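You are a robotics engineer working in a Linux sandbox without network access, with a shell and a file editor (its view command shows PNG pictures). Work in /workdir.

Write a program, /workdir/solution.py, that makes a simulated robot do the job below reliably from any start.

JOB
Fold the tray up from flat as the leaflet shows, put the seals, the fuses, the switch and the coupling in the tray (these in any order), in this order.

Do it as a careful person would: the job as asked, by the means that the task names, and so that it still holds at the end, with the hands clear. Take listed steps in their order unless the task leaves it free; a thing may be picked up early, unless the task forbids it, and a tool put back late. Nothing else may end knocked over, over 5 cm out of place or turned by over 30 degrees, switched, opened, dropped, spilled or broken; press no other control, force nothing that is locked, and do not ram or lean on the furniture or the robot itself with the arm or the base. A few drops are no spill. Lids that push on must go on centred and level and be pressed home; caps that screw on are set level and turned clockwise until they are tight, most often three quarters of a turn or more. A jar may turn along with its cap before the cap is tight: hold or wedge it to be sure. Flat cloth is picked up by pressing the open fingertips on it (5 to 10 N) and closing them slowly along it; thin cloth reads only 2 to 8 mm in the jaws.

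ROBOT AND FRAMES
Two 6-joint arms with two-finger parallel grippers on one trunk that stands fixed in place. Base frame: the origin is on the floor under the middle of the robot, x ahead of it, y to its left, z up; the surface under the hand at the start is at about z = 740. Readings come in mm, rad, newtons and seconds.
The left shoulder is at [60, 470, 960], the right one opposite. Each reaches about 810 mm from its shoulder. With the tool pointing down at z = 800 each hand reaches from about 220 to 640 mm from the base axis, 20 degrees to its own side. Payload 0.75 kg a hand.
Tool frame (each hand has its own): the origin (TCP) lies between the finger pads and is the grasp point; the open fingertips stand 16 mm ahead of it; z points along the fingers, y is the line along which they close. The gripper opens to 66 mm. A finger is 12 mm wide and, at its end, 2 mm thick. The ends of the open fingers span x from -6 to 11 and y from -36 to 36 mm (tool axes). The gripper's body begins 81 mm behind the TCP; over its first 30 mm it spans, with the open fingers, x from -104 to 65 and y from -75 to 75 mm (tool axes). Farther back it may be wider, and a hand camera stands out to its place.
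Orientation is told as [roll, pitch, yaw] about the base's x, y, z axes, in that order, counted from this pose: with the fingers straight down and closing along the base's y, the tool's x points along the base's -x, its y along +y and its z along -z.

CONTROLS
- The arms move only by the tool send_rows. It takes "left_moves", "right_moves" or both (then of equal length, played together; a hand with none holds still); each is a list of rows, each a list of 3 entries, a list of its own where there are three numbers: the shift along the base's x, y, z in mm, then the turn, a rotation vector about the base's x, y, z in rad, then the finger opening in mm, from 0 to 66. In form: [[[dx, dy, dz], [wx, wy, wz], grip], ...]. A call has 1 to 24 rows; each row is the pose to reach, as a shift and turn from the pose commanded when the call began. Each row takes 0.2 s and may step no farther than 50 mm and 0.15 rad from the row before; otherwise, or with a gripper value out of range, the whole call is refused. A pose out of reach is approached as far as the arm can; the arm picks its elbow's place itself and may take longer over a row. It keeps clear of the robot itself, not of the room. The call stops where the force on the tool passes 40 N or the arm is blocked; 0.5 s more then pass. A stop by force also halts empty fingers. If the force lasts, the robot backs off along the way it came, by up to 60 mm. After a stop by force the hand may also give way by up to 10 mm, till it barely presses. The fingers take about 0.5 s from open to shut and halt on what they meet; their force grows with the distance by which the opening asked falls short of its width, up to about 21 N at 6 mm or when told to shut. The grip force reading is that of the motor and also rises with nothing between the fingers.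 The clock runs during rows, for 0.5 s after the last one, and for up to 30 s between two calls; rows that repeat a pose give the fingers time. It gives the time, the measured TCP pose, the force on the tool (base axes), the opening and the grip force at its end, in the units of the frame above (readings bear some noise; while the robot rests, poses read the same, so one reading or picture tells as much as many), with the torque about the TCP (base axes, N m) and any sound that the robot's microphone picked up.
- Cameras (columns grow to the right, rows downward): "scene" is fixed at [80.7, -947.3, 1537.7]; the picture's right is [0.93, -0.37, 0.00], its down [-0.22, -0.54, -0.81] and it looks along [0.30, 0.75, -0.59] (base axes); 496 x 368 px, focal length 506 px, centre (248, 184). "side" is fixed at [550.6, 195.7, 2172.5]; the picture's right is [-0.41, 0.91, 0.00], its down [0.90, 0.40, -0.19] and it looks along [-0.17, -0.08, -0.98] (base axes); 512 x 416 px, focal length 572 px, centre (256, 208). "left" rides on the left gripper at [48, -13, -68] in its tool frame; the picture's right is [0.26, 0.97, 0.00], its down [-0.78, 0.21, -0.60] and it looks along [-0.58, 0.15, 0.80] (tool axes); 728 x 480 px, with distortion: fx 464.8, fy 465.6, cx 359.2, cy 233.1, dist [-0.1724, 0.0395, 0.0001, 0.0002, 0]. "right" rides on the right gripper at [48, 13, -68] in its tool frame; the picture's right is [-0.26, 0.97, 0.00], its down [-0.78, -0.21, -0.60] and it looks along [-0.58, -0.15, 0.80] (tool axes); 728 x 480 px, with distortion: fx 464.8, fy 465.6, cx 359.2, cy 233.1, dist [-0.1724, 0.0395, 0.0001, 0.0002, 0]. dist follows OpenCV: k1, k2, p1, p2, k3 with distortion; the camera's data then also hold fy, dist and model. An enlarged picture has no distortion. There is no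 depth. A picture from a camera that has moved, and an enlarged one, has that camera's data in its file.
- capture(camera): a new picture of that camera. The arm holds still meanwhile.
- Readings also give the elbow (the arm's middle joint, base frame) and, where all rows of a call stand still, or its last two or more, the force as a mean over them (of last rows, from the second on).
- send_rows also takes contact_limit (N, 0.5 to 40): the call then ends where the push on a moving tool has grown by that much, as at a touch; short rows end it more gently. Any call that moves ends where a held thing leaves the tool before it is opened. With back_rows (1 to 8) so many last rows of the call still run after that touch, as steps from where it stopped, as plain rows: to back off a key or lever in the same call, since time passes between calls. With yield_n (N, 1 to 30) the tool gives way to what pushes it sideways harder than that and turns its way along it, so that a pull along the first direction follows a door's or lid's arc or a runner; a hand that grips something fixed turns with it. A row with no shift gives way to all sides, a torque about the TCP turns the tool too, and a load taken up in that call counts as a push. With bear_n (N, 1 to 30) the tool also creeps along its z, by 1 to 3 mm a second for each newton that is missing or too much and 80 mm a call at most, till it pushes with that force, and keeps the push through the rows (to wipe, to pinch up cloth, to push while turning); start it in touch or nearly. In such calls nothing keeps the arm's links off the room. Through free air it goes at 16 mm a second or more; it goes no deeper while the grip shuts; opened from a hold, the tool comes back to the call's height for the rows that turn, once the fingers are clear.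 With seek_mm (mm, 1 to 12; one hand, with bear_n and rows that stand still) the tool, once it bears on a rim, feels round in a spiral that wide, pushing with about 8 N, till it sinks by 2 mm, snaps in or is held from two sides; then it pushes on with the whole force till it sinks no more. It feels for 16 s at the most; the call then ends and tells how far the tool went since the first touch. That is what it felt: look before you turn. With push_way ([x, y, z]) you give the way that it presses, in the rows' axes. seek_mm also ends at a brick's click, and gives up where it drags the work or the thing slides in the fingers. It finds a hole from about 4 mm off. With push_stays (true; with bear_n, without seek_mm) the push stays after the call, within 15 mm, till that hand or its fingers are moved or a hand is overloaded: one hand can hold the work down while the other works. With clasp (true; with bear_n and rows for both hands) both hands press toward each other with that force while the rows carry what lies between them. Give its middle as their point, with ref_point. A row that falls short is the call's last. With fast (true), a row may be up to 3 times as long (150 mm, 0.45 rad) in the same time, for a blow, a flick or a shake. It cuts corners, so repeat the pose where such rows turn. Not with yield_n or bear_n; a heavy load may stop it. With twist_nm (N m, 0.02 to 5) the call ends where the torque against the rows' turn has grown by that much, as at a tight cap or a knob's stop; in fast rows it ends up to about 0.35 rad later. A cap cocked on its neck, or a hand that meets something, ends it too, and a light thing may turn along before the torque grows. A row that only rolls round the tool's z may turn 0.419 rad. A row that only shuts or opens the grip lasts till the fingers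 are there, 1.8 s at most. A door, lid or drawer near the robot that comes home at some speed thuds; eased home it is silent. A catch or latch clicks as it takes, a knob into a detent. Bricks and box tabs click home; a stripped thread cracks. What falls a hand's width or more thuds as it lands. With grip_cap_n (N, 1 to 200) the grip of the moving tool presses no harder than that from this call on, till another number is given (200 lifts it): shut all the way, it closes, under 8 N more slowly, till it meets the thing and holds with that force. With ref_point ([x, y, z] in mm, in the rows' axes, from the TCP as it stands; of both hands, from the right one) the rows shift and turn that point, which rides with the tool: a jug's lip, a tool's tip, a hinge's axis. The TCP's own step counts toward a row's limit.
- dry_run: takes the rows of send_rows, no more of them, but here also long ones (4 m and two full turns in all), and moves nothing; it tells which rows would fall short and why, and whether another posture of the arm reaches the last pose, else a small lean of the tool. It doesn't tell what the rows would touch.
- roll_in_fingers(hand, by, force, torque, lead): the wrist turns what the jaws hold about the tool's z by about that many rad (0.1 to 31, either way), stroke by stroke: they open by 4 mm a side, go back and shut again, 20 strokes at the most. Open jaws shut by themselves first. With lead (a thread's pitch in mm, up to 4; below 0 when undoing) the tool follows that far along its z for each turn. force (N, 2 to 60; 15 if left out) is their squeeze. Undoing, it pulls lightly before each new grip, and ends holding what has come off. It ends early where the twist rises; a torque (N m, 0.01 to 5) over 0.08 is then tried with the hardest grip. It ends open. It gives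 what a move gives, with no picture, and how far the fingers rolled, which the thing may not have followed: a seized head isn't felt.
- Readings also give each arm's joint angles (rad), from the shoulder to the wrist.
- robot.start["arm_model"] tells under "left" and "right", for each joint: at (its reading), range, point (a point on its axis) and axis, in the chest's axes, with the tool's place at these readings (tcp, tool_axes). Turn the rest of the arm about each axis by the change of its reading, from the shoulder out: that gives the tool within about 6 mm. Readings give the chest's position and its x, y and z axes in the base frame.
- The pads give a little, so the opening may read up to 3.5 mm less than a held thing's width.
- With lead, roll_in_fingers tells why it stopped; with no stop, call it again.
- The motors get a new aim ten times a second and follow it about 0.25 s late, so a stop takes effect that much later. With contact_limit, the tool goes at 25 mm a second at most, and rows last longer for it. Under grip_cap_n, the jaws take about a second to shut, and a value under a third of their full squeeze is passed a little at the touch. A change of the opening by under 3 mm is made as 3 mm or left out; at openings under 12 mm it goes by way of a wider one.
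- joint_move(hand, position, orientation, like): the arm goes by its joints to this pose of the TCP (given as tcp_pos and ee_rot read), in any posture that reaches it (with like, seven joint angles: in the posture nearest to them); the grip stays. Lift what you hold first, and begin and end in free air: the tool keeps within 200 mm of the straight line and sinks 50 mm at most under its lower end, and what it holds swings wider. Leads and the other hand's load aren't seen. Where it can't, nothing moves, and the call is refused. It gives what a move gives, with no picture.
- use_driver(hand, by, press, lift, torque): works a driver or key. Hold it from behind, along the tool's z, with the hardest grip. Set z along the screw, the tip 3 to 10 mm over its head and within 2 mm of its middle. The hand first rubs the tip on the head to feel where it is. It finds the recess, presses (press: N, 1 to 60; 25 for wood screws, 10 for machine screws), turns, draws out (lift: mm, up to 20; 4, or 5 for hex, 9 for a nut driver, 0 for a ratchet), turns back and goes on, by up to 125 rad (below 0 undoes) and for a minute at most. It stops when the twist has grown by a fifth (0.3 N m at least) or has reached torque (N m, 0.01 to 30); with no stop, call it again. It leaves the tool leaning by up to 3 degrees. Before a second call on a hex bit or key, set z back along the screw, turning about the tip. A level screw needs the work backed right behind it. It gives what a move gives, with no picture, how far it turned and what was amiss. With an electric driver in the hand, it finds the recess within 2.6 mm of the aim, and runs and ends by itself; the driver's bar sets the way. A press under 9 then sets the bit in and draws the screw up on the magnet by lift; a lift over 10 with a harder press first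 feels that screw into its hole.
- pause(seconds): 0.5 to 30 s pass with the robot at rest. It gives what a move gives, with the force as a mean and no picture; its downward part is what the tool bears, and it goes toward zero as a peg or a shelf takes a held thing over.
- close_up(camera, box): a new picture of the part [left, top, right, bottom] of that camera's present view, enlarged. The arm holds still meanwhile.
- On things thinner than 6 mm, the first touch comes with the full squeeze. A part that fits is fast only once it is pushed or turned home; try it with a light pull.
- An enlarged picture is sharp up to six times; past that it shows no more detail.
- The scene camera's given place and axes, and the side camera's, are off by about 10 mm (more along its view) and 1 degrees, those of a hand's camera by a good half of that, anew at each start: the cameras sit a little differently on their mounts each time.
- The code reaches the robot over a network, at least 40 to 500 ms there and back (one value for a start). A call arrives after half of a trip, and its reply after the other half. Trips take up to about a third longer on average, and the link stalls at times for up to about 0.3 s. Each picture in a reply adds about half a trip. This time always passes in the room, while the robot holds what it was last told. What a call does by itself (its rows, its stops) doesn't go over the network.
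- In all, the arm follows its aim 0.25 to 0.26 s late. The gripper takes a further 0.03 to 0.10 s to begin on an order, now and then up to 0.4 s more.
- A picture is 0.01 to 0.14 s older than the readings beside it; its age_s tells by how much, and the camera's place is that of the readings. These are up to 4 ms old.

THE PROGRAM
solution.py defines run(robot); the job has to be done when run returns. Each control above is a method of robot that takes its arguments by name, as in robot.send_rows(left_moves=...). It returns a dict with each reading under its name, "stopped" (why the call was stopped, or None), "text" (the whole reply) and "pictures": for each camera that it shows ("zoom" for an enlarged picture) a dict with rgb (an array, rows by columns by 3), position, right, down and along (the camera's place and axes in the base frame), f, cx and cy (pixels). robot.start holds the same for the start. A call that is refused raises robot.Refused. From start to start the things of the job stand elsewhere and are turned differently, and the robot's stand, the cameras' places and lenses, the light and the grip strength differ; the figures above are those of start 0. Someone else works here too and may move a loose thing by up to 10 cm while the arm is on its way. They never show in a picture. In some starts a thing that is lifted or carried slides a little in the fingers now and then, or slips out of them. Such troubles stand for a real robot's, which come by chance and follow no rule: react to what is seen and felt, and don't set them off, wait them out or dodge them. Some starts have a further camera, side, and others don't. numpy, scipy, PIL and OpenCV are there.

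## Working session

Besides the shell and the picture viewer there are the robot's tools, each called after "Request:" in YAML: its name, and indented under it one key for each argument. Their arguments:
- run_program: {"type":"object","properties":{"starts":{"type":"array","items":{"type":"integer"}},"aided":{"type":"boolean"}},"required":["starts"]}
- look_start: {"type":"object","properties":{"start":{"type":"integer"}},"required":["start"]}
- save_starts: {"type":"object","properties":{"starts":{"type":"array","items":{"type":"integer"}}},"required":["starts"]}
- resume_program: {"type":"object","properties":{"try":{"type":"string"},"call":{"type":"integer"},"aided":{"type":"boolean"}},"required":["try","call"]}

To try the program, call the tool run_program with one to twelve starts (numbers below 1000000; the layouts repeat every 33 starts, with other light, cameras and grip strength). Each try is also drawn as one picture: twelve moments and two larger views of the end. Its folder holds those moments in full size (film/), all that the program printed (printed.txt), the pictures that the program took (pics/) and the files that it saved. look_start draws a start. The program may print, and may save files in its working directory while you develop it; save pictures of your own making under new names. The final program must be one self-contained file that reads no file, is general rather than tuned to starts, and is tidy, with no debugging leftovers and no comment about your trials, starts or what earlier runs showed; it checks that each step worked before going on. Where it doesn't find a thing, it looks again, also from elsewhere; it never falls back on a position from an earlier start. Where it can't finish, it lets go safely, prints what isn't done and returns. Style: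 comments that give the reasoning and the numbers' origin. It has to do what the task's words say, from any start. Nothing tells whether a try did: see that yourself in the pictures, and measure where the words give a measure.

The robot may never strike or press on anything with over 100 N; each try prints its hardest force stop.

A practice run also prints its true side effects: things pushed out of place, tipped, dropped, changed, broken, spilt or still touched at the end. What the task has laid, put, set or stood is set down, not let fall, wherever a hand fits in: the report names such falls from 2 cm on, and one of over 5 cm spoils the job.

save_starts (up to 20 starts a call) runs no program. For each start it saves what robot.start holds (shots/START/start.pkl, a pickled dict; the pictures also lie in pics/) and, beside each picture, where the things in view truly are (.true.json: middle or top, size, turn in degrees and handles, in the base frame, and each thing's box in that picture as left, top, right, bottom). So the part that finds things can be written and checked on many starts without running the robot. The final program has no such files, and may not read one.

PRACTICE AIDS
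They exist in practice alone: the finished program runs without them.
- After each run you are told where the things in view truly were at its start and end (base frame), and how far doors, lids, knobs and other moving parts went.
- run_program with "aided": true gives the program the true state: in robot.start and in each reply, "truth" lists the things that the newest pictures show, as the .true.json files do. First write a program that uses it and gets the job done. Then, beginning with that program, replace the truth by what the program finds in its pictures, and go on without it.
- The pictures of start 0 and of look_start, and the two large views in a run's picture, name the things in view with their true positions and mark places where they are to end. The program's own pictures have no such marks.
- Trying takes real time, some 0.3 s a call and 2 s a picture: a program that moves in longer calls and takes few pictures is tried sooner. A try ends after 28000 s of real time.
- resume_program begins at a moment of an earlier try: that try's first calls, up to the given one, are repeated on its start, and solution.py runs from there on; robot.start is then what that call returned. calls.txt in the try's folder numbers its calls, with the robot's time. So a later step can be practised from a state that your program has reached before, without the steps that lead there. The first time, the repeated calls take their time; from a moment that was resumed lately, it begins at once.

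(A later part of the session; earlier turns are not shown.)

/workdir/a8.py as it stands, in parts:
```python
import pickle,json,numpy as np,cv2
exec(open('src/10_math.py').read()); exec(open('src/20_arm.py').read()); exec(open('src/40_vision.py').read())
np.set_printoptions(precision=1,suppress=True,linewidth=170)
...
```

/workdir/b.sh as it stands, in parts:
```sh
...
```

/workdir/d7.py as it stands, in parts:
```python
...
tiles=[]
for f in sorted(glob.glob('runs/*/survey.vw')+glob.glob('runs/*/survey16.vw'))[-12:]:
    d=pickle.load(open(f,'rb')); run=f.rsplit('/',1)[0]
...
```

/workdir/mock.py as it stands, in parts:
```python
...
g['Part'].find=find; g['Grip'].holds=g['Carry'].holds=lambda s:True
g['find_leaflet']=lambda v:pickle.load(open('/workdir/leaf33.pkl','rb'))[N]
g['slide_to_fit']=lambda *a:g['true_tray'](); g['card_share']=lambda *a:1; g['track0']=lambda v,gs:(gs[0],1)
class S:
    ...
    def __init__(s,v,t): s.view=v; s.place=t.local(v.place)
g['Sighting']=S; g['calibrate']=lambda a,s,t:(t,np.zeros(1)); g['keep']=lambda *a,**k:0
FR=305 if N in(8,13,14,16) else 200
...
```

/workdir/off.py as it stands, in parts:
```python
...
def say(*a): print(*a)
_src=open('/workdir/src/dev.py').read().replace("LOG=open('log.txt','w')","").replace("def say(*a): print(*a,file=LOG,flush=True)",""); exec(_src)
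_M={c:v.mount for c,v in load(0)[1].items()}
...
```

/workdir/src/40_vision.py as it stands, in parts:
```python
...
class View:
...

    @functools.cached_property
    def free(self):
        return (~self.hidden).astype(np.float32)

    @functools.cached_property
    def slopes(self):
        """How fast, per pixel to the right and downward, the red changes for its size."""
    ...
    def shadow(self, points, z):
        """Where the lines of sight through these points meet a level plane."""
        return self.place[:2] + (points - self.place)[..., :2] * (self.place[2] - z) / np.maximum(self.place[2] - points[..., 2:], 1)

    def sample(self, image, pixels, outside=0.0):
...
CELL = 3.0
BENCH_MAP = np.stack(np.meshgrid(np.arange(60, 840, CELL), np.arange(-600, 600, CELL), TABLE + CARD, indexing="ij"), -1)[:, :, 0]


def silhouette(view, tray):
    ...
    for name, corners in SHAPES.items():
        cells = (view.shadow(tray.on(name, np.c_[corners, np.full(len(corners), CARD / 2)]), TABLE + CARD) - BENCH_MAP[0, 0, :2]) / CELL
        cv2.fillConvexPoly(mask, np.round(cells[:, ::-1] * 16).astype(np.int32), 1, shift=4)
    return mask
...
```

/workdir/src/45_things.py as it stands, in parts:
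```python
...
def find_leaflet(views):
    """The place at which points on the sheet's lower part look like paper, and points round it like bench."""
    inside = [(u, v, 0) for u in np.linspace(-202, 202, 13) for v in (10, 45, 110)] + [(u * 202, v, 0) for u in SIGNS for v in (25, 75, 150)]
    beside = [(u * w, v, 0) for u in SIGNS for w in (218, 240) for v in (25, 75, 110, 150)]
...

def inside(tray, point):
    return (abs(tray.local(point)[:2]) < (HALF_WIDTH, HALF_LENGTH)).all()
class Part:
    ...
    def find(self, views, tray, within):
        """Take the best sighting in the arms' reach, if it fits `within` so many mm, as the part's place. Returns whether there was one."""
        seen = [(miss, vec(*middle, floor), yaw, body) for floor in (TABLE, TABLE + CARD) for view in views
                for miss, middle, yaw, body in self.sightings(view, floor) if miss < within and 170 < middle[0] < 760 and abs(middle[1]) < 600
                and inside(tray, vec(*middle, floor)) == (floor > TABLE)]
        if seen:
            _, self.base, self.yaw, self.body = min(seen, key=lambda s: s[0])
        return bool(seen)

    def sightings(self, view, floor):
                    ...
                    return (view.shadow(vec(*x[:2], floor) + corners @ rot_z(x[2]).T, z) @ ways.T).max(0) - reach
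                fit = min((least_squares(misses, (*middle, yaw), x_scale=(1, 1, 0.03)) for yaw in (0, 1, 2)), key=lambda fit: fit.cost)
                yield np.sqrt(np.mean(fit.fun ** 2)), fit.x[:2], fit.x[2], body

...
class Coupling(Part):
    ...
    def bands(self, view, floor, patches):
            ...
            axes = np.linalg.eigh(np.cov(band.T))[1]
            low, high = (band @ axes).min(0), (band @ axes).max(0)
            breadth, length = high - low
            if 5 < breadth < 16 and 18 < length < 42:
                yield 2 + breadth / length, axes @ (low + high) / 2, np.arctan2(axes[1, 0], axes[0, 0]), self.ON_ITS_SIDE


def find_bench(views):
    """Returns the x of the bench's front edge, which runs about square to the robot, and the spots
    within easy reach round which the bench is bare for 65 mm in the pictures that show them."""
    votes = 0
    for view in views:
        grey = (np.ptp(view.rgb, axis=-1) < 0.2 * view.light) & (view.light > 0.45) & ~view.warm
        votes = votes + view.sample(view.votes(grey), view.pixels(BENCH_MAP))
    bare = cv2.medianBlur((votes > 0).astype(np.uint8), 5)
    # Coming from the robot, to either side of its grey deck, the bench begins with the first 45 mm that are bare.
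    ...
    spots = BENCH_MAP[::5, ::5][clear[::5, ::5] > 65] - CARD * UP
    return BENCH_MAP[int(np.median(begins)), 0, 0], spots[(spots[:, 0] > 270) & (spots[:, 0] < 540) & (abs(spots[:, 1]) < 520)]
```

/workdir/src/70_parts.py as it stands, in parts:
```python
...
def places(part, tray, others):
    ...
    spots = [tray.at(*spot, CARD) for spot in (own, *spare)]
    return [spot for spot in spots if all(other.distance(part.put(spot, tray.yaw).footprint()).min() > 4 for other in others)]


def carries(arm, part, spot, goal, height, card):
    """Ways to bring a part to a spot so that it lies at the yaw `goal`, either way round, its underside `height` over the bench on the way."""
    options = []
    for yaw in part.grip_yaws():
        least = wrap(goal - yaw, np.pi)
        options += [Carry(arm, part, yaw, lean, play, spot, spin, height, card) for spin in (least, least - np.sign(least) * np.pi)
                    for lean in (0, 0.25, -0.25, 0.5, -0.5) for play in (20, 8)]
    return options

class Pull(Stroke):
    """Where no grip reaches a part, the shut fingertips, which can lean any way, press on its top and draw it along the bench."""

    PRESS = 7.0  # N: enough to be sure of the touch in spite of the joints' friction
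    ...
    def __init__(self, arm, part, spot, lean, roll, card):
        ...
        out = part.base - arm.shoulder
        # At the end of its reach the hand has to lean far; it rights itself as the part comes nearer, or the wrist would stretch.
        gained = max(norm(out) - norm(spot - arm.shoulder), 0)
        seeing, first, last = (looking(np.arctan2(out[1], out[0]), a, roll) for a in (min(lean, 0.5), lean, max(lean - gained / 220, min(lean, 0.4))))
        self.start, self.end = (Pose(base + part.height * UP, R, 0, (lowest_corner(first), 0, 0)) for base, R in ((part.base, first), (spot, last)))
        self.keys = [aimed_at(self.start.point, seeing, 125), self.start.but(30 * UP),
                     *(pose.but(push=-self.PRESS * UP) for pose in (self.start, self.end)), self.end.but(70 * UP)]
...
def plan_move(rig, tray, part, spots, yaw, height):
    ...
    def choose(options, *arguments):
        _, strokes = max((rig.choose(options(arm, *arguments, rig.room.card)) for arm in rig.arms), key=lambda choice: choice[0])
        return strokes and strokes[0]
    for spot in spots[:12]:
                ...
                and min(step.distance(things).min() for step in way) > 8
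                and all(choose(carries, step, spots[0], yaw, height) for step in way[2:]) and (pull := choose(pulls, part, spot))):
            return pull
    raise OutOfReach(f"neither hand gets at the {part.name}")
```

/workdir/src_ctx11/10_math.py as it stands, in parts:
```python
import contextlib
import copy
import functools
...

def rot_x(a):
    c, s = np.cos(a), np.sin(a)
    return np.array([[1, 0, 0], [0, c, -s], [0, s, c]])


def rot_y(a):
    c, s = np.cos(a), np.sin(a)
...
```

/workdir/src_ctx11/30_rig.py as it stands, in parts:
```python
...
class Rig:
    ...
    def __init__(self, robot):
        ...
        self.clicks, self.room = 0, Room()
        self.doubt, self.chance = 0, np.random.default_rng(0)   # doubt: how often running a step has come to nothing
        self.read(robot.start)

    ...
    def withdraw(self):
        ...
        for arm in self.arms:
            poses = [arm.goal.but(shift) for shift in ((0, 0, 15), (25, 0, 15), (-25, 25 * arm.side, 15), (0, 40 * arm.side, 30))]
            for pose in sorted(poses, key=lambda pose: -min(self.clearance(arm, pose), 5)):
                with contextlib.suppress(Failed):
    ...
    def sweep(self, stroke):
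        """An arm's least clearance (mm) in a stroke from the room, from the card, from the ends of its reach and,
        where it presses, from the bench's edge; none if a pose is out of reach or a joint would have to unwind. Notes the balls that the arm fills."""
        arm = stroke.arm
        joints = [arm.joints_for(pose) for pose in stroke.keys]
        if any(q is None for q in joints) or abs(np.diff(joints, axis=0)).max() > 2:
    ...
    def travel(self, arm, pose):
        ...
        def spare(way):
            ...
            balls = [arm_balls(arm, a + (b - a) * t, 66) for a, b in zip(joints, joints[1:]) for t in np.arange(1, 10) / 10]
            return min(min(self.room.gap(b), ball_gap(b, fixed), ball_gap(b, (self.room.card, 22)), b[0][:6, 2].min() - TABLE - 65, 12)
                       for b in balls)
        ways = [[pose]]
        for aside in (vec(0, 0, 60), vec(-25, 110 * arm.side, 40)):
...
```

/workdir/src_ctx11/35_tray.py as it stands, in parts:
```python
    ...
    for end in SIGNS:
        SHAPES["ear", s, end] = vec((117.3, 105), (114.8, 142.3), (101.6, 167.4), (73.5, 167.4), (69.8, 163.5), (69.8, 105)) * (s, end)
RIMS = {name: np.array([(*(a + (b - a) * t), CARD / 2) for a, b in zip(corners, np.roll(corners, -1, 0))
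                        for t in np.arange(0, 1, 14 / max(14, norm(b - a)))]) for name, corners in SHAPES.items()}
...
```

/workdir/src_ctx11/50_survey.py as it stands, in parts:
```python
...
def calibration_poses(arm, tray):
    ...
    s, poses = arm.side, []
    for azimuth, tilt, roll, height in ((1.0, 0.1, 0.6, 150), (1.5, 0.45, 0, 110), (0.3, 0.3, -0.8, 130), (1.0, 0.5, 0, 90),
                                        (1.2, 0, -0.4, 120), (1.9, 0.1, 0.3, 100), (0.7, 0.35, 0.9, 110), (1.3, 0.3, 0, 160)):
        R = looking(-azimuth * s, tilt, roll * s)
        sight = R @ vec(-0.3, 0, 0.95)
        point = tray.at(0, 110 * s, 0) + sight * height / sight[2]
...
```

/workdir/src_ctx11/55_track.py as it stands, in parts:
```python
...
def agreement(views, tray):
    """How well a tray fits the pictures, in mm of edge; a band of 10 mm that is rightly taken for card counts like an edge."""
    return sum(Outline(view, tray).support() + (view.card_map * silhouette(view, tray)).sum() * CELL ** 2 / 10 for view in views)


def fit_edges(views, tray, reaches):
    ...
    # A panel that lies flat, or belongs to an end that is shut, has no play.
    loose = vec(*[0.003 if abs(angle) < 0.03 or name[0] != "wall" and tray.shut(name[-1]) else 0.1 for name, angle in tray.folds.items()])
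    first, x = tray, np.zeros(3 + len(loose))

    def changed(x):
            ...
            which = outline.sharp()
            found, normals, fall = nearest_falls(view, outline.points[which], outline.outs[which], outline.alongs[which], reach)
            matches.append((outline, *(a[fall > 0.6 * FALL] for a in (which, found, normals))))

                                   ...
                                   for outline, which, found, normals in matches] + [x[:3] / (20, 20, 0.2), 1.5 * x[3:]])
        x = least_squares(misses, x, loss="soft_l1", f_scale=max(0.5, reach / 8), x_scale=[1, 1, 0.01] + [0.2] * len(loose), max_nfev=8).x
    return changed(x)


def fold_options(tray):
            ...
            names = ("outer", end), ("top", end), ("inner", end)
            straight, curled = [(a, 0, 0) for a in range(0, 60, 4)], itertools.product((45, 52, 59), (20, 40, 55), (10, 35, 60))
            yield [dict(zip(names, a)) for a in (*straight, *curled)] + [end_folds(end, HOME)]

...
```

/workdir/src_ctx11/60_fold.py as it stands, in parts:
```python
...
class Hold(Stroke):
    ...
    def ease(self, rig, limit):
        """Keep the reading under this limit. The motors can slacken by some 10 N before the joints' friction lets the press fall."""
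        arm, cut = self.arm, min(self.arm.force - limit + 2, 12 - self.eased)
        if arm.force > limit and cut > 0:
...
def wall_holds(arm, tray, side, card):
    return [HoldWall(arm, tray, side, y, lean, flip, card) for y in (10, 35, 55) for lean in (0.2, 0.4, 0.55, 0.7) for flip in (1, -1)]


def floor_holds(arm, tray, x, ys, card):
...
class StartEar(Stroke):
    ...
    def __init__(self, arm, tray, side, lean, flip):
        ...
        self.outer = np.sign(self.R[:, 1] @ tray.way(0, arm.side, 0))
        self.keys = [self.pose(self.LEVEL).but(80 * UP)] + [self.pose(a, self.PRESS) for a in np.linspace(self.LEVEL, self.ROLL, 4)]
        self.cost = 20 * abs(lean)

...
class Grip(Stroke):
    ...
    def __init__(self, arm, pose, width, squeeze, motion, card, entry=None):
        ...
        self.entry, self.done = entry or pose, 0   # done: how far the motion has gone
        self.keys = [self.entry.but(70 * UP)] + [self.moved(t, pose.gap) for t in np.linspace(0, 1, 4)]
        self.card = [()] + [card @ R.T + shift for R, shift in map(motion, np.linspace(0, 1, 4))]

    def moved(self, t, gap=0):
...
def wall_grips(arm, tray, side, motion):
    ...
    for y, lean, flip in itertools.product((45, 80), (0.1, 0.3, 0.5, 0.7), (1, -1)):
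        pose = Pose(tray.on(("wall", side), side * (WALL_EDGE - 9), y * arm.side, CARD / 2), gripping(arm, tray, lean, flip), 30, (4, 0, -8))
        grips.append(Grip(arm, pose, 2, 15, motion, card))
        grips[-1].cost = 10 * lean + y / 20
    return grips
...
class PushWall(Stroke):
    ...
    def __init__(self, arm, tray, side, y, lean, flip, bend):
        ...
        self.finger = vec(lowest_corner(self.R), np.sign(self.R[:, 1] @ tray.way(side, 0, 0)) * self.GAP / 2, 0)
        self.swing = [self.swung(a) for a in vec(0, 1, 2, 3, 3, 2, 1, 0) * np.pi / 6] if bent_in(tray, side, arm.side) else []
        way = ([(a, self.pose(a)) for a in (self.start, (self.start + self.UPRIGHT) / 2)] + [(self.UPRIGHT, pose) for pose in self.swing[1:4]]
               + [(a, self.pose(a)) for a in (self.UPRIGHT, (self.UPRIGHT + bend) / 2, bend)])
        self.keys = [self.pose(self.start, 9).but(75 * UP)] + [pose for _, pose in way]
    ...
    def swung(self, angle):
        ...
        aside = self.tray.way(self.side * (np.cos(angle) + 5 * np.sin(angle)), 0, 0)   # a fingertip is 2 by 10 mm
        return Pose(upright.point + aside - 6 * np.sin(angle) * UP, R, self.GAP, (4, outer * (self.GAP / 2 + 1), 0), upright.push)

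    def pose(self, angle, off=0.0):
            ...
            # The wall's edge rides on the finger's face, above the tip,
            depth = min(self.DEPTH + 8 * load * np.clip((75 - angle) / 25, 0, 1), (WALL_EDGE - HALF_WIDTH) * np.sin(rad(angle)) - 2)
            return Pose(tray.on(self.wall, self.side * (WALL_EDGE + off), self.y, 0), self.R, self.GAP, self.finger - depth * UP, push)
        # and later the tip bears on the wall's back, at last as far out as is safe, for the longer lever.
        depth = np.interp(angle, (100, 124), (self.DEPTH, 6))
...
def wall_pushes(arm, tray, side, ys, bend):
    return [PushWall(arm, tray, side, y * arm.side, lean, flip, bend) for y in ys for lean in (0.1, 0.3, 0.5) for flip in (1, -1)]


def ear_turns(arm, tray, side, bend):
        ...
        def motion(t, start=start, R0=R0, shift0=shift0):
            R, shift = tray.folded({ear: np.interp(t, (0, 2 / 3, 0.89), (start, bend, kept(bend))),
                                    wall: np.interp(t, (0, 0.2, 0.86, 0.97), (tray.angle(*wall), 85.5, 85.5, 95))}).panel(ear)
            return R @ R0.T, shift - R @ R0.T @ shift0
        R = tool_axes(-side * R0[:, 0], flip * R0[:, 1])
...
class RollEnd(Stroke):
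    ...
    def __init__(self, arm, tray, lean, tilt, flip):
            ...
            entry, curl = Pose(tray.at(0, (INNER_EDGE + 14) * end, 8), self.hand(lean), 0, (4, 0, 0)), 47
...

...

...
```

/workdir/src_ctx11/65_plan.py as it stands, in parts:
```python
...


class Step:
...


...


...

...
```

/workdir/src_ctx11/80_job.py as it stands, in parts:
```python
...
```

```bash
cd /workdir && python3 - <<'E'
from ed import *
between('45_things.py','''            low, high = (band @ axes).min(0)''','def find_bench','''            low, high = (band @ axes).min(0), (band @ axes).max(0)
            (breadth, length), middle = high - low, axes @ (low + high) / 2
            hubs = view.pixels(vec(*middle, floor + 33) + np.outer((-11, 11), (*axes[:, 0], 0)))
            if 5 < breadth < 16 and 18 < length < 42 and view.sample(view.grey, hubs).all():
                yield 2 + abs(length - 30) / 10, middle, np.arctan2(axes[1, 0], axes[0, 0]), self.ON_ITS_SIDE


''')
sub('40_vision.py','''    @functools.cached_property
    def slopes(self):''','''    @functools.cached_property
    def grey(self):
        return (np.ptp(self.rgb, axis=-1) < 0.2 * self.light) & (self.light > 0.45)

    @functools.cached_property
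    def slopes(self):''')
sub('45_things.py','''    votes = 0
    for view in views:
        grey = (np.ptp(view.rgb, axis=-1) < 0.2 * view.light) & (view.light > 0.45) & ~view.warm
        votes = votes + view.sample(view.votes(grey), view.pixels(BENCH_MAP))
''','''    votes = sum(view.sample(view.votes(view.grey & ~view.warm), view.pixels(BENCH_MAP)) for view in views)
''')
E
sh b.sh; python3 h3.py; cat > h4.py <<'E'
exec(open('/workdir/pk.py').read())
p=Coupling('c'); p.fallen=True
for d in sorted(glob.glob('runs/08[0]_start*'))+sorted(glob.glob('runs/079_start*')):
    out=[]; n=0
    fs=sorted(glob.glob(d+'/look*.vw'),key=lambda f:int(re.findall(r'(\d+)\.vw',f)[0]))
    for f in fs[-4:]+fs[2:3]+glob.glob(d+'/survey*.vw'):
        D=pickle.load(open(f,'rb')); c=vec(*D['truth']['coupling']['centre']) if 'coupling' in D['truth'] else np.zeros(3)
        for v in D['views']:
            v=unpack(v); n+=1; S=[s for s in p.sightings(v,TABLE) if s[0]<6 and 170<s[1][0]<760 and abs(s[1][1])<600]
            for m,mid,y,b in S:
                if b[2]>32: out.append('%s:L%.1f(%.0f %.0f)%s'%(f.split('/')[-1][:-3],m,*(mid-c[:2]),''.join('U%.1f'%s[0] for s in S if s[3][2]<32)))
    print(d[5:],n,' '.join(out))
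E
python3 h4.py
```

```text
88 ['gauge [0.1 6.7 0. ]']
   lie_ov0 L2.8(7 8 4°) L2.7(5 6 -1°) L2.9(5 7 2°)
   lie_ov1 L2.8(6 7 1°) L2.8(5 7 -0°)
   lie_close L2.7(7 7 4°) L2.8(6 7 1°) L2.8(7 8 4°) L2.7(8 8 9°) L2.9(6 8 4°) L2.3(14 -3 -32°) L2.2(10 3 -2°) L2.9(5 7 2°) L2.2(9 3 4°) L2.8(5 6 1°) L2.8(5 6 -3°) L2.8(4 5 -6°) L2.7(6 6 -2°) L2.6(4 5 -5°) L2.7(6 6 1°) L2.8(6 6 1°)
91 ['gauge [ 0.3  0.4 -0. ]']
   lie_ov0 L2.8(1 2 -1°) L2.8(1 2 1°) L2.8(0 2 0°)
   lie_ov1 L2.8(0 2 -0°) L2.8(0 0 -2°)
   lie_close L2.8(-0 2 -1°) L2.7(0 2 -0°) L2.8(1 2 -0°) L2.8(1 3 -0°) L2.8(1 2 -0°) L2.7(5 -4 -17°) L2.2(4 -2 -2°) L2.8(1 2 -0°) L2.1(4 -1 2°) L2.7(1 2 0°) L2.8(0 2 0°) L2.8(-1 1 -1°) L2.8(-0 2 -1°) L2.7(-4 7 -16°) L2.2(-4 6 -2°) L2.7(-0 2 -1°)
93 ['gauge [ 4.4 -0.4 -0. ]']
   lie_ov0 L2.7(3 3 7°) L2.5(2 2 -1°) L2.2(7 -2 1°)
   lie_ov1 L2.7(2 3 2°) L2.6(2 2 -4°)
   lie_close L2.7(3 2 4°) L2.8(2 2 1°) L2.8(3 3 8°) L2.7(3 4 15°) L2.1(7 -2 -5°) L2.3(11 -8 -27°) L2.2(8 -3 -3°) L2.9(2 2 1°) L2.2(7 -2 3°) L3.0(2 2 -1°) L2.9(2 2 -8°) L2.8(2 1 -15°) L2.7(2 2 -6°) L2.4(2 1 -11°) L2.6(2 2 -1°) L2.8(2 2 -1°)
080_start86 18 look510:L3.0(3 39) look552:L3.0(2 38) look572:L2.9(0 23)U1.0
080_start87 18 survey16:L2.9(-15 3) survey16:L3.1(-53 -25)
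080_start88 18 look533:L2.9(8 29)U1.3 look156:L2.8(-10 41) survey16:L3.1(-41 -10)U0.5
080_start89 18 look523:L2.9(9 28)U1.2 look110:L3.0(-17 5) survey16:L3.2(-60 -47)
080_start91 34 look612:L3.1(0 27)U1.3 look631:L3.0(-1 26)U1.2 look669:L3.1(-1 26)U1.2
080_start92 18 look543:L2.9(-4 30)U1.2 survey16:L3.0(-21 -6)U0.4 survey16:L3.1(-35 -5)U0.4 survey16:L2.9(-20 -17)U0.3 survey16:L3.0(2 -20)U0.2
080_start93 18 look516:L2.9(10 23)U1.0
080_start94 18 look459:L2.9(13 31) look483:L2.9(12 31) look505:L3.0(12 31) look125:L2.8(13 31) survey16:L2.9(4 -22)U2.1
080_start95 18 look555:L2.9(6 22)U1.4
080_start96 18 look540:L2.9(5 23)U1.3 look119:L2.9(6 34) survey16:L3.1(11 -23)U0.4
080_start97 18 look551:L2.9(-2 25)U1.1
080_start98 18 look529:L2.9(5 31)U1.1 look551:L3.0(5 31)U1.2 survey16:L3.2(-21 -113)U1.4
079_start66 18 look477:L2.9(-13 36)U1.5 look495:L3.1(-11 35) look495:L3.1(-19 -2)U0.3 look517:L3.0(-12 34) look148:L3.0(-10 34) survey16:L3.1(-50 13)U0.5
079_start67 34 look526:L2.9(8 25)U1.2 look538:L2.9(8 25)U1.2 look576:L2.9(8 25)U1.4 survey16:L3.1(-56 -33)U0.8
079_start75 26 look510:L2.8(8 39) look529:L2.9(8 39) look154:L2.7(8 38) survey16:L3.2(19 -46)U0.6
079_start76 26 look525:L2.9(-1 24)U1.3 look547:L2.9(-2 24)U1.3 survey481:L3.1(-35 -3)U0.4 survey16:L2.9(19 -12)U0.5
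079_start77 18 
079_start78 18 look468:L2.9(9 33) look487:L2.9(10 34) look509:L2.7(9 32) look529:L2.9(8 21)U1.1 look114:L2.7(9 33)
079_start79 26 look523:L2.9(4 23)U1.4 survey16:L3.0(-19 29)U0.5
079_start81 18 
079_start82 18 look519:L3.0(6 21)U1.4
079_start83 18 look499:L3.0(-25 10)U0.6
079_start84 106 look692:L2.9(2 27)U1.5 look712:L3.0(2 27)U1.3 survey459:L3.1(-27 -2)U0.4 survey561:L3.1(-27 -2)U0.5 survey595:L3.2(-27 -2)U0.4 survey527:L3.1(-27 -2)U0.4 survey510:L3.2(-27 -2)U0.4 survey630:L3.2(-27 -2)U0.4 survey476:L3.2(-27 -2)U0.4 survey16:L3.1(-30 -2)U0.4
079_start85 114 look725:L2.9(13 21)U1.2
```

```bash
cd /workdir && python3 - <<'E'
from ed import *
sub('45_things.py','''            if 5 < breadth < 16 and 18 < length < 42 and view.sample(view.grey, hubs).all():
                yield 2 + abs(length - 30) / 10, middle, np.arctan2(axes[1, 0], axes[0, 0]), self.ON_ITS_SIDE
''','''            if 5 < breadth < 16 and 18 < length < 42 and view.sample(view.grey, hubs).all():
                # Seen at a slant, an upright one shows such a band too; a bore, or a steeper view, ranks higher.
                slant = norm(middle - view.place[:2]) / (view.place[2] - floor)
                yield 2 + slant, middle, np.arctan2(axes[1, 0], axes[0, 0]), self.ON_ITS_SIDE
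''')
sub('10_math.py','''def rot_x(a):
    c, s = np.cos(a), np.sin(a)
    return np.array([[1, 0, 0], [0, c, -s], [0, s, c]])


''','','import contextlib\n','''"""Fold a tray up from its flat blank, and put four parts in it.

The arms' readings are millimetres and degrees off, so both are first calibrated on the blank's outline with the
hand cameras. From then on the job is a loop: fit a model of the hinged panels to two pictures, plan the next
step from the folds that are seen, do it, and look again. A step that came to nothing is thus simply planned anew.

Card springs back, so each crease is bent well past where it is to stay; and as a flat blank gives no hold, one
ear is started by friction, and that ear is then the handle by which the first wall is raised.

Lengths are in mm and forces in N; the angles of folds are told in degrees, all others in rad.
"""
import contextlib
''')
sub('30_rig.py','''            poses = [arm.goal.but(shift) for shift in ((0, 0, 15), (25, 0, 15), (-25, 25 * arm.side, 15), (0, 40 * arm.side, 30))]
''','''            poses = [arm.goal.but((x, y * arm.side, z)) for x, y, z in ((0, 0, 15), (25, 0, 15), (-25, 25, 15), (0, 40, 30))]
''','''        """An arm's least clearance (mm) in a stroke from the room, from the card, from the ends of its reach and,
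        where it presses, from the bench's edge; none if a pose is out of reach or a joint would have to unwind. Notes the balls that the arm fills."""
''','''        """An arm's least clearance (mm) in a stroke from the room, from the card, from the ends of its reach and,
        where it presses, from the bench's edge; none if a pose is out of reach or a joint would have to unwind.
        Notes in the stroke the balls that the arm fills."""
''','''            return min(min(self.room.gap(b), ball_gap(b, fixed), ball_gap(b, (self.room.card, 22)), b[0][:6, 2].min() - TABLE - 65, 12)
                       for b in balls)
''','''            return min(min(self.room.gap(b), ball_gap(b, fixed), ball_gap(b, (self.room.card, 22)),
                           b[0][:6, 2].min() - TABLE - 65, 12) for b in balls)
''','''        self.doubt, self.chance = 0, np.random.default_rng(0)   # doubt: how often running a step has come to nothing
''','''        self.doubt, self.chance = 0, np.random.default_rng(0)   # doubt: how many steps in a row came to nothing
''')
sub('35_tray.py','''        SHAPES["ear", s, end] = vec((117.3, 105), (114.8, 142.3), (101.6, 167.4), (73.5, 167.4), (69.8, 163.5), (69.8, 105)) * (s, end)
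''','''        SHAPES["ear", s, end] = (s, end) * vec((117.3, 105), (114.8, 142.3), (101.6, 167.4),
                                               (73.5, 167.4), (69.8, 163.5), (69.8, 105))
''')
sub('40_vision.py','''        return self.place[:2] + (points - self.place)[..., :2] * (self.place[2] - z) / np.maximum(self.place[2] - points[..., 2:], 1)
''','''        rays = points - self.place
        return self.place[:2] + rays[..., :2] * (self.place[2] - z) / np.maximum(-rays[..., 2:], 1)
''','''BENCH_MAP = np.stack(np.meshgrid(np.arange(60, 840, CELL), np.arange(-600, 600, CELL), TABLE + CARD, indexing="ij"), -1)[:, :, 0]
''','''BENCH_MAP = np.array([[(x, y, TABLE + CARD) for y in np.arange(-600, 600, CELL)] for x in np.arange(60, 840, CELL)])
''','''        cells = (view.shadow(tray.on(name, np.c_[corners, np.full(len(corners), CARD / 2)]), TABLE + CARD) - BENCH_MAP[0, 0, :2]) / CELL
''','''        points = tray.on(name, np.c_[corners, np.full(len(corners), CARD / 2)])
        cells = (view.shadow(points, TABLE + CARD) - BENCH_MAP[0, 0, :2]) / CELL
''')
between('45_things.py','''    inside = [(u, v, 0) for u in np.linspace(-202''','''def inside(''','''    paper = ([(u, v, 0) for u in np.linspace(-202, 202, 13) for v in (10, 45, 110)]
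             + [(u * 202, v, 0) for u in SIGNS for v in (25, 75, 150)])
    beside = [(u * w, v, 0) for u in SIGNS for w in (218, 240) for v in (25, 75, 110, 150)]
    before = [(u, -0.5 * d, 0.866 * d) for u in np.linspace(-200, 200, 13) for d in (8, 22)]
    points, signs = vec(*paper, *beside, *before), np.r_[[1] * len(paper), [-1] * len(beside + before)]
    votes = [cv2.blur(view.votes(view.warm) * ~view.card, (5, 5)) for view in views]

    def score(points):
        seen = sum(view.sample(vote, view.pixels(points)) for view, vote in zip(views, votes))
        return np.clip(seen * signs, -2, 2).sum(-1)
    best = vec(620, 0, 0)   # a coarse search over the far half of the bench, then a fine one
    for spans, steps in (((170, 330, 0.8), (14, 30, 0.08)), ((15, 30, 0.08), (3, 5, 0.016))):
        xs, ys, yaws = (middle + np.arange(-span, span + step / 2, step) for middle, span, step in zip(best, spans, steps))
        places = np.array([(x, y, TABLE + 2) for x in xs for y in ys])
        scores = np.array([score(places[:, None] + points @ sheet_axes(yaw).T) for yaw in yaws])
        i, j = np.unravel_index(scores.argmax(), scores.shape)
        best = vec(*places[j, :2], yaws[i])
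    return places[j], sheet_axes(yaws[i])


''')
between('45_things.py','''        """Take the best sighting''','''        if seen:''','''        """Take the best sighting in the arms' reach, if it fits `within` so many mm, as the part's place.
        Returns whether there was one."""
        seen = [(miss, vec(*middle, floor), yaw, body) for floor in (TABLE, TABLE + CARD) for view in views
                for miss, middle, yaw, body in self.sightings(view, floor)
                if miss < within and 170 < middle[0] < 760 and abs(middle[1]) < 600
                and inside(tray, vec(*middle, floor)) == (floor > TABLE)]
''')
sub('45_things.py','''                fit = min((least_squares(misses, (*middle, yaw), x_scale=(1, 1, 0.03)) for yaw in (0, 1, 2)), key=lambda fit: fit.cost)
''','''                fits = [least_squares(misses, (*middle, yaw), x_scale=(1, 1, 0.03)) for yaw in (0, 1, 2)]
                fit = min(fits, key=lambda fit: fit.cost)
''','''    return BENCH_MAP[int(np.median(begins)), 0, 0], spots[(spots[:, 0] > 270) & (spots[:, 0] < 540) & (abs(spots[:, 1]) < 520)]
''','''    handy = (spots[:, 0] > 270) & (spots[:, 0] < 540) & (abs(spots[:, 1]) < 520)
    return BENCH_MAP[int(np.median(begins)), 0, 0], spots[handy]
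''')
sub('50_survey.py','''    for azimuth, tilt, roll, height in ((1.0, 0.1, 0.6, 150), (1.5, 0.45, 0, 110), (0.3, 0.3, -0.8, 130), (1.0, 0.5, 0, 90),
                                        (1.2, 0, -0.4, 120), (1.9, 0.1, 0.3, 100), (0.7, 0.35, 0.9, 110), (1.3, 0.3, 0, 160)):
''','''    for azimuth, tilt, roll, height in ((1.0, 0.1, 0.6, 150), (1.5, 0.45, 0, 110), (0.3, 0.3, -0.8, 130),
                                        (1.0, 0.5, 0, 90), (1.2, 0, -0.4, 120), (1.9, 0.1, 0.3, 100),
                                        (0.7, 0.35, 0.9, 110), (1.3, 0.3, 0, 160)):
''')
sub('55_track.py','''    """How well a tray fits the pictures, in mm of edge; a band of 10 mm that is rightly taken for card counts like an edge."""
    return sum(Outline(view, tray).support() + (view.card_map * silhouette(view, tray)).sum() * CELL ** 2 / 10 for view in views)
''','''    """How well a tray fits the pictures, in mm of edge; a band of card 10 mm wide counts like an edge."""
    return sum(Outline(view, tray).support() + (view.card_map * silhouette(view, tray)).sum() * CELL ** 2 / 10
               for view in views)
''','''    loose = vec(*[0.003 if abs(angle) < 0.03 or name[0] != "wall" and tray.shut(name[-1]) else 0.1 for name, angle in tray.folds.items()])
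''','''    loose = vec(*[0.003 if abs(angle) < 0.03 or name[0] != "wall" and tray.shut(name[-1]) else 0.1
                  for name, angle in tray.folds.items()])
''','''            found, normals, fall = nearest_falls(view, outline.points[which], outline.outs[which], outline.alongs[which], reach)
''','''            borders = outline.points[which], outline.outs[which], outline.alongs[which]
            found, normals, fall = nearest_falls(view, *borders, reach)
''','''        x = least_squares(misses, x, loss="soft_l1", f_scale=max(0.5, reach / 8), x_scale=[1, 1, 0.01] + [0.2] * len(loose), max_nfev=8).x
''','''        x = least_squares(misses, x, loss="soft_l1", f_scale=max(0.5, reach / 8),
                          x_scale=[1, 1, 0.01] + [0.2] * len(loose), max_nfev=8).x
''','''            straight, curled = [(a, 0, 0) for a in range(0, 60, 4)], itertools.product((45, 52, 59), (20, 40, 55), (10, 35, 60))
''','''            straight = [(a, 0, 0) for a in range(0, 60, 4)]
            curled = itertools.product((45, 52, 59), (20, 40, 55), (10, 35, 60))   # rolled, and sprung back
''')
sub('60_fold.py','''        """Keep the reading under this limit. The motors can slacken by some 10 N before the joints' friction lets the press fall."""
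''','''        """Keep the reading under this limit. For the joints' friction, the motors can slacken by some 10 N
        before the press falls."""
''','''    return [HoldWall(arm, tray, side, y, lean, flip, card) for y in (10, 35, 55) for lean in (0.2, 0.4, 0.55, 0.7) for flip in (1, -1)]
''','''    return [HoldWall(arm, tray, side, y, lean, flip, card)
            for y in (10, 35, 55) for lean in (0.2, 0.4, 0.55, 0.7) for flip in (1, -1)]
''','''        self.keys = [self.pose(self.LEVEL).but(80 * UP)] + [self.pose(a, self.PRESS) for a in np.linspace(self.LEVEL, self.ROLL, 4)]
''','''        rolled = [self.pose(roll, self.PRESS) for roll in np.linspace(self.LEVEL, self.ROLL, 4)]
        self.keys = [self.pose(self.LEVEL).but(80 * UP)] + rolled
''','''        pose = Pose(tray.on(("wall", side), side * (WALL_EDGE - 9), y * arm.side, CARD / 2), gripping(arm, tray, lean, flip), 30, (4, 0, -8))
        grips.append(Grip(arm, pose, 2, 15, motion, card))
''','''        spot = tray.on(("wall", side), side * (WALL_EDGE - 9), y * arm.side, CARD / 2)
        grips.append(Grip(arm, Pose(spot, gripping(arm, tray, lean, flip), 30, (4, 0, -8)), 2, 15, motion, card))
''','''        self.swing = [self.swung(a) for a in vec(0, 1, 2, 3, 3, 2, 1, 0) * np.pi / 6] if bent_in(tray, side, arm.side) else []
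        way = ([(a, self.pose(a)) for a in (self.start, (self.start + self.UPRIGHT) / 2)] + [(self.UPRIGHT, pose) for pose in self.swing[1:4]]
''','''        self.swing = [self.swung(k * np.pi / 6) for k in (0, 1, 2, 3, 3, 2, 1, 0) if bent_in(tray, side, arm.side)]
        way = ([(a, self.pose(a)) for a in (self.start, (self.start + self.UPRIGHT) / 2)]
               + [(self.UPRIGHT, pose) for pose in self.swing[1:4]]
''','''        return Pose(upright.point + aside - 6 * np.sin(angle) * UP, R, self.GAP, (4, outer * (self.GAP / 2 + 1), 0), upright.push)
''','''        finger = 4, outer * (self.GAP / 2 + 1), 0
        return Pose(upright.point + aside - 6 * np.sin(angle) * UP, R, self.GAP, finger, upright.push)
''','''            depth = min(self.DEPTH + 8 * load * np.clip((75 - angle) / 25, 0, 1), (WALL_EDGE - HALF_WIDTH) * np.sin(rad(angle)) - 2)
            return Pose(tray.on(self.wall, self.side * (WALL_EDGE + off), self.y, 0), self.R, self.GAP, self.finger - depth * UP, push)
''','''            edge = tray.on(self.wall, self.side * (WALL_EDGE + off), self.y, 0)
            room = (WALL_EDGE - HALF_WIDTH) * np.sin(rad(angle)) - 2
            depth = min(self.DEPTH + 8 * load * np.clip((75 - angle) / 25, 0, 1), room)
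            return Pose(edge, self.R, self.GAP, self.finger - depth * UP, push)
''','''    return [PushWall(arm, tray, side, y * arm.side, lean, flip, bend) for y in ys for lean in (0.1, 0.3, 0.5) for flip in (1, -1)]
''','''    return [PushWall(arm, tray, side, y * arm.side, lean, flip, bend)
            for y in ys for lean in (0.1, 0.3, 0.5) for flip in (1, -1)]
''','''            R, shift = tray.folded({ear: np.interp(t, (0, 2 / 3, 0.89), (start, bend, kept(bend))),
                                    wall: np.interp(t, (0, 0.2, 0.86, 0.97), (tray.angle(*wall), 85.5, 85.5, 95))}).panel(ear)
''','''            angles = {ear: np.interp(t, (0, 2 / 3, 0.89), (start, bend, kept(bend))),
                      wall: np.interp(t, (0, 0.2, 0.86, 0.97), (tray.angle(*wall), 85.5, 85.5, 95))}
            R, shift = tray.folded(angles).panel(ear)
''','''            self.scoop, self.closing = [(angle, angle / 7.3) for angle in np.linspace(4, 90, 21)] + [(90, c) for c in range(17, 48, 5)], []
''','''            self.scoop = [(angle, angle / 7.3) for angle in np.linspace(4, 90, 21)] + [(90, c) for c in range(17, 48, 5)]
            self.closing = []
''','''        return turn(self.tray.way(0, self.tilt, 0)) @ self.tray.hand((0, -self.arm.side * np.sin(lean), -np.cos(lean)), (self.flip, 0, 0))
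''','''        R = self.tray.hand((0, -self.arm.side * np.sin(lean), -np.cos(lean)), (self.flip, 0, 0))
        return turn(self.tray.way(0, self.tilt, 0)) @ R
''','''        return Pose(self.tray.at(0, (HALF_LENGTH + 1.1) * end, END_HEIGHT), R, 0, (4, outer * gap / 2, -depth), -self.DOWN * UP)
''','''        corner = self.tray.at(0, (HALF_LENGTH + 1.1) * end, END_HEIGHT)
        return Pose(corner, R, 0, (4, outer * gap / 2, -depth), -self.DOWN * UP)
''','''        self.keys = [self.entry.but(70 * UP)] + [self.moved(t, pose.gap) for t in np.linspace(0, 1, 4)]
        self.card = [()] + [card @ R.T + shift for R, shift in map(motion, np.linspace(0, 1, 4))]
''','''        self.keys = [self.entry.but(70 * UP)] + [self.moved(t, pose.gap) for t in np.linspace(0, 1, 7)]
        self.card = [()] + [card @ R.T + shift for R, shift in map(motion, np.linspace(0, 1, 7))]
''')
sub('65_plan.py','''    return tray.angle("wall", side) > (STANDING - 10 if max(tray.angle("ear", side, end) for end in SIGNS) > 45 else STANDING)
''','''    ear_in = max(tray.angle("ear", side, end) for end in SIGNS) > 45
    return tray.angle("wall", side) > STANDING - 10 * ear_in
''','''        choice = rig.choose(wall_pushes(arm, tray, side, pushes, bend), floor_holds(rig.other(arm), tray, -12 * side, pins, card))
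''','''        holds = floor_holds(rig.other(arm), tray, -12 * side, pins, card)
        choice = rig.choose(wall_pushes(arm, tray, side, pushes, bend), holds)
''','''    return Step("turn an ear in", turn_ear, rig.choose(ear_turns(arm, tray, side, 165), pins), tray.folded({("ear", side, arm.side): 86}))
''','''    choice = rig.choose(ear_turns(arm, tray, side, EAR_BEND), pins)
    return Step("turn an ear in", turn_ear, choice, tray.folded({("ear", side, arm.side): 86}))
''','''STARTED, STANDING, TURNED = 7.0, 72.0, 62.0
''','''STARTED, STANDING, TURNED = 7.0, 72.0, 62.0
WALL_BEND, EAR_BEND = 157.0, 165.0   # by `kept`, these spring back to about a right angle
''','bend = 157 if','bend = WALL_BEND if','''    if tray.shut(end):
        return Step("press an end wall home", PressEnd.work, rig.choose(end_presses(arm, tray)), tray.folded(end_folds(end, HOME)))
    # A long wall that leans out holds its ear too high for the fold to close over it.
    side, card = min(SIGNS, key=lambda side: tray.angle("wall", side)), tray.card_points()
    choice = rig.choose(end_rolls(arm, tray), wall_holds(other, tray, side, card) if tray.angle("wall", side) < 86 and not tray.shut(-end) else [])
''','''    if tray.shut(end):
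        choice = rig.choose(end_presses(arm, tray))
        return Step("press an end wall home", PressEnd.work, choice, tray.folded(end_folds(end, HOME)))
    # A long wall that leans out holds its ear too high for the fold to close over it; a shut end holds it upright.
    side, card = min(SIGNS, key=lambda side: tray.angle("wall", side)), tray.card_points()
    leans = tray.angle("wall", side) < 86 and not tray.shut(-end)
    choice = rig.choose(end_rolls(arm, tray), wall_holds(other, tray, side, card) if leans else [])
''','''            step = Step("lift an ear", StartEar.work, rig.choose(ear_starts(arm, tray, side)), tray.folded({("ear", side, arm.side): 12}))
''','''            choice = rig.choose(ear_starts(arm, tray, side))
            step = Step("lift an ear", StartEar.work, choice, tray.folded({("ear", side, arm.side): 12}))
''','''    # The first end closes only if one wall is nearly upright and the other is held so. While pushing them on helps, it is done.
''','''    # The first end closes only if one wall is nearly upright and the other can be held so;
    # till then they are pushed again, for as long as that helps.
''')
sub('70_parts.py','''    return [spot for spot in spots if all(other.distance(part.put(spot, tray.yaw).footprint()).min() > 4 for other in others)]
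''','''    return [spot for spot in spots
            if all(other.distance(part.put(spot, tray.yaw).footprint()).min() > 4 for other in others)]
''','''    """Ways to bring a part to a spot so that it lies at the yaw `goal`, either way round, its underside `height` over the bench on the way."""
''','''    """Ways to carry a part `height` over the bench to a spot, where it is to lie at the yaw `goal`, either way round."""
''','''        options += [Carry(arm, part, yaw, lean, play, spot, spin, height, card) for spin in (least, least - np.sign(least) * np.pi)
                    for lean in''','''        options += [Carry(arm, part, yaw, lean, play, spot, spin, height, card)
                    for spin in (least, least - np.sign(least) * np.pi)
                    for lean in''','''    """Where no grip reaches a part, the shut fingertips, which can lean any way, press on its top and draw it along the bench."""
''','''    """Where no grip reaches a part, the shut fingertips, which can lean any way, press on its top and draw it along."""
''','''        # At the end of its reach the hand has to lean far; it rights itself as the part comes nearer, or the wrist would stretch.
''','''        # Far out the hand has to lean a lot; it rights itself as the part comes nearer, or the wrist would stretch.
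''','''        seeing, first, last = (looking(np.arctan2(out[1], out[0]), a, roll) for a in (min(lean, 0.5), lean, max(lean - gained / 220, min(lean, 0.4))))
        self.start, self.end = (Pose(base + part.height * UP, R, 0, (lowest_corner(first), 0, 0)) for base, R in ((part.base, first), (spot, last)))
''','''        leans = min(lean, 0.5), lean, max(lean - gained / 220, min(lean, 0.4))
        seeing, first, last = (looking(np.arctan2(out[1], out[0]), a, roll) for a in leans)
        self.start, self.end = (Pose(base + part.height * UP, R, 0, (lowest_corner(first), 0, 0))
                                for base, R in ((part.base, first), (spot, last)))
''','''        _, strokes = max((rig.choose(options(arm, *arguments, rig.room.card)) for arm in rig.arms), key=lambda choice: choice[0])
''','''        choices = [rig.choose(options(arm, *arguments, rig.room.card)) for arm in rig.arms]
        _, strokes = max(choices, key=lambda choice: choice[0])
''','''                and all(choose(carries, step, spots[0], yaw, height) for step in way[2:]) and (pull := choose(pulls, part, spot))):
''','''                and all(choose(carries, step, spots[0], yaw, height) for step in way[2:])
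                and (pull := choose(pulls, part, spot))):
''')
sub('80_job.py','''        """Returns whether the pictures agree. The left hand has a second turn, which shows if the blank was moved meanwhile."""
''','''        """Returns whether the pictures agree. The left hand has a second turn, which shows if the blank has moved."""
''','''        rig.glide({arm: max(watching_poses(arm, self.tray), key=lambda pose: min(rig.clearance(arm, pose), 25)) for arm in rig.arms})
''','''        rig.glide({arm: max(watching_poses(arm, self.tray), key=lambda pose: min(rig.clearance(arm, pose), 25))
                   for arm in rig.arms})
''','''        return ["fold the tray"] * (not self.folded) + [f"put the {part.name} in the tray" for part in self.parts if part not in self.packed]
''','''        loose = [part for part in self.parts if part not in self.packed]
        return ["fold the tray"] * (not self.folded) + [f"put the {part.name} in the tray" for part in loose]
''')
E
cat > final.py <<'E'
"""Joins src/ into the clean solution.py."""
import glob
open('/workdir/solution.py','w').write('\n\n\n'.join(open(f).read().strip('\n') for f in sorted(glob.glob('/workdir/src/[0-9]*.py')))+'\n')
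E
grep -n '.\{126,\}' src/[0-9]*.py | cut -c1-200; sh b.sh
```

```text
(no output)
```

```bash
cd /workdir && cat > h5.py <<'E'
import glob,pickle,numpy as np,os,sys
os.chdir('/tmp')
def load(d):
    g={}; exec(''.join(open(f).read() for f in sorted(glob.glob('/workdir/%s/[0-9]*.py'%d))+['/workdir/src/dev.py']),g); return g
res=[]
for g in (load('src_ctx11'),load('src')):
    out=[]; d='/workdir/runs/080_start92/'
    vs=[g['unpack'](v) for v in pickle.load(open(d+'survey16.vw','rb'))['views']]
    out+=[*g['find_leaflet'](vs),*g['find_bench'](vs)]
    b=g['slide_to_fit'](vs,g['Frame'](400,0,0),220,range(-88,89,4)); out.append(b.numbers)
    for c in ('Switch','Seals','Fuses','Coupling'):
        p=g[c](c); p.find(vs,b,6); out+=[p.base,p.yaw]
    for v in pickle.load(open(glob.glob(d+'cal*.vw')[0],'rb'))['views'][:3]:
        s=g['Sighting'](g['unpack'](v),b); out+=[s.place,s.tips[0][1],s.tips[1][1]]
    for f in sorted(glob.glob(d+'look*.vw'))[::5]:
        D=pickle.load(open(f,'rb')); t,sh=g['track']([g['unpack'](v) for v in D['views']],[g['Frame'](*D['after'][0],D['after'][1])]); out+=[t.numbers,list(t.folds.values()),sh]
    res.append(out)
print([round(float(abs(np.array(a)-np.array(b)).max()),4) for a,b in zip(*res)])
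E
python3 h5.py & (timeout 500 python3 mock.py 30 q | cut -c1-200); wait
```

```text
[0.0, 0.0, 0.0, 0.0, 0.0, 0.0, 0.0, 0.0, 0.0, 0.0, 0.0, 0.0, 0.0, 0.0, 0.0, 0.0, 0.0, 0.0, 0.0, 0.0, 0.0, 0.0, 0.0, 0.0, 0.0, 0.0, 0.0, 0.0, 0.0, 0.0, 0.0, 0.0, 0.0, 0.0]
41 move seals [395. 237. 740.] -> [275. 330. 740.]
30 mock ok: calls 441 t 1009
```

```bash
cd /workdir && cat > sk.py <<'E'

def setup(job):
    pack0=job.pack; done=[]
    def pack(part):
        if part.name=='coupling' and not done:
            done.append(1); rig=job.rig; arm=rig.right
            job.note_room(but=part)
            spots=[s for s in job.bench if s[1]<-250 and abs(job.tray.local(s)[1])>230]
            job.move_part(part,sorted(spots,key=lambda s:norm(s[:2]-(400,-330)))[:24:3],0,45); rig.rest()
            opts=[]
            for yaw in np.arange(16)*np.pi/8:
                s=Stroke(); s.arm=arm; s.yaw=yaw; s.cost=30*np.random.default_rng(int(job.tray.origin[0]*100+yaw*10)).random()
                P=lambda lean,z,gap,yaw=yaw:Pose(part.base+z*UP,rot_z(yaw)@rot_y(lean)@FINGERS_DOWN,gap,(4,0,-4))
                s.P=P; s.keys=[P(.6,90,56),P(.6,17,56),P(0,50,34),P(-.6,27,56),P(-.6,90,56)]; opts.append(s)
            sc,(s,)=rig.choose(opts); P=s.P
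            rig.travel(arm,s.keys[0]); rig.move({arm:P(.6,40,56)}); rig.settle(arm,1); rig.move({arm:P(.6,17,56)},5); rig.move({arm:[P(.6,17,0)]*7},grip_cap_n=15)
            rig.move({arm:[P(.6,50,0),P(0,50,0),P(-.6,50,0)]},16); rig.move({arm:P(-.6,26,0)},5); rig.move({arm:[P(-.6,26,56)]*4+[P(-.6,100,56)]},10)
            rig.rest(); part.fallen=True; say('PRINT laid',deg(s.yaw))
        pack0(part)
        if part.name=='coupling': say('PRINT coupling',part.base,part.body,deg(part.yaw),TRUTH['coupling'])
    job.pack=pack
E
sh b.sh
```

```text
(no output)
```

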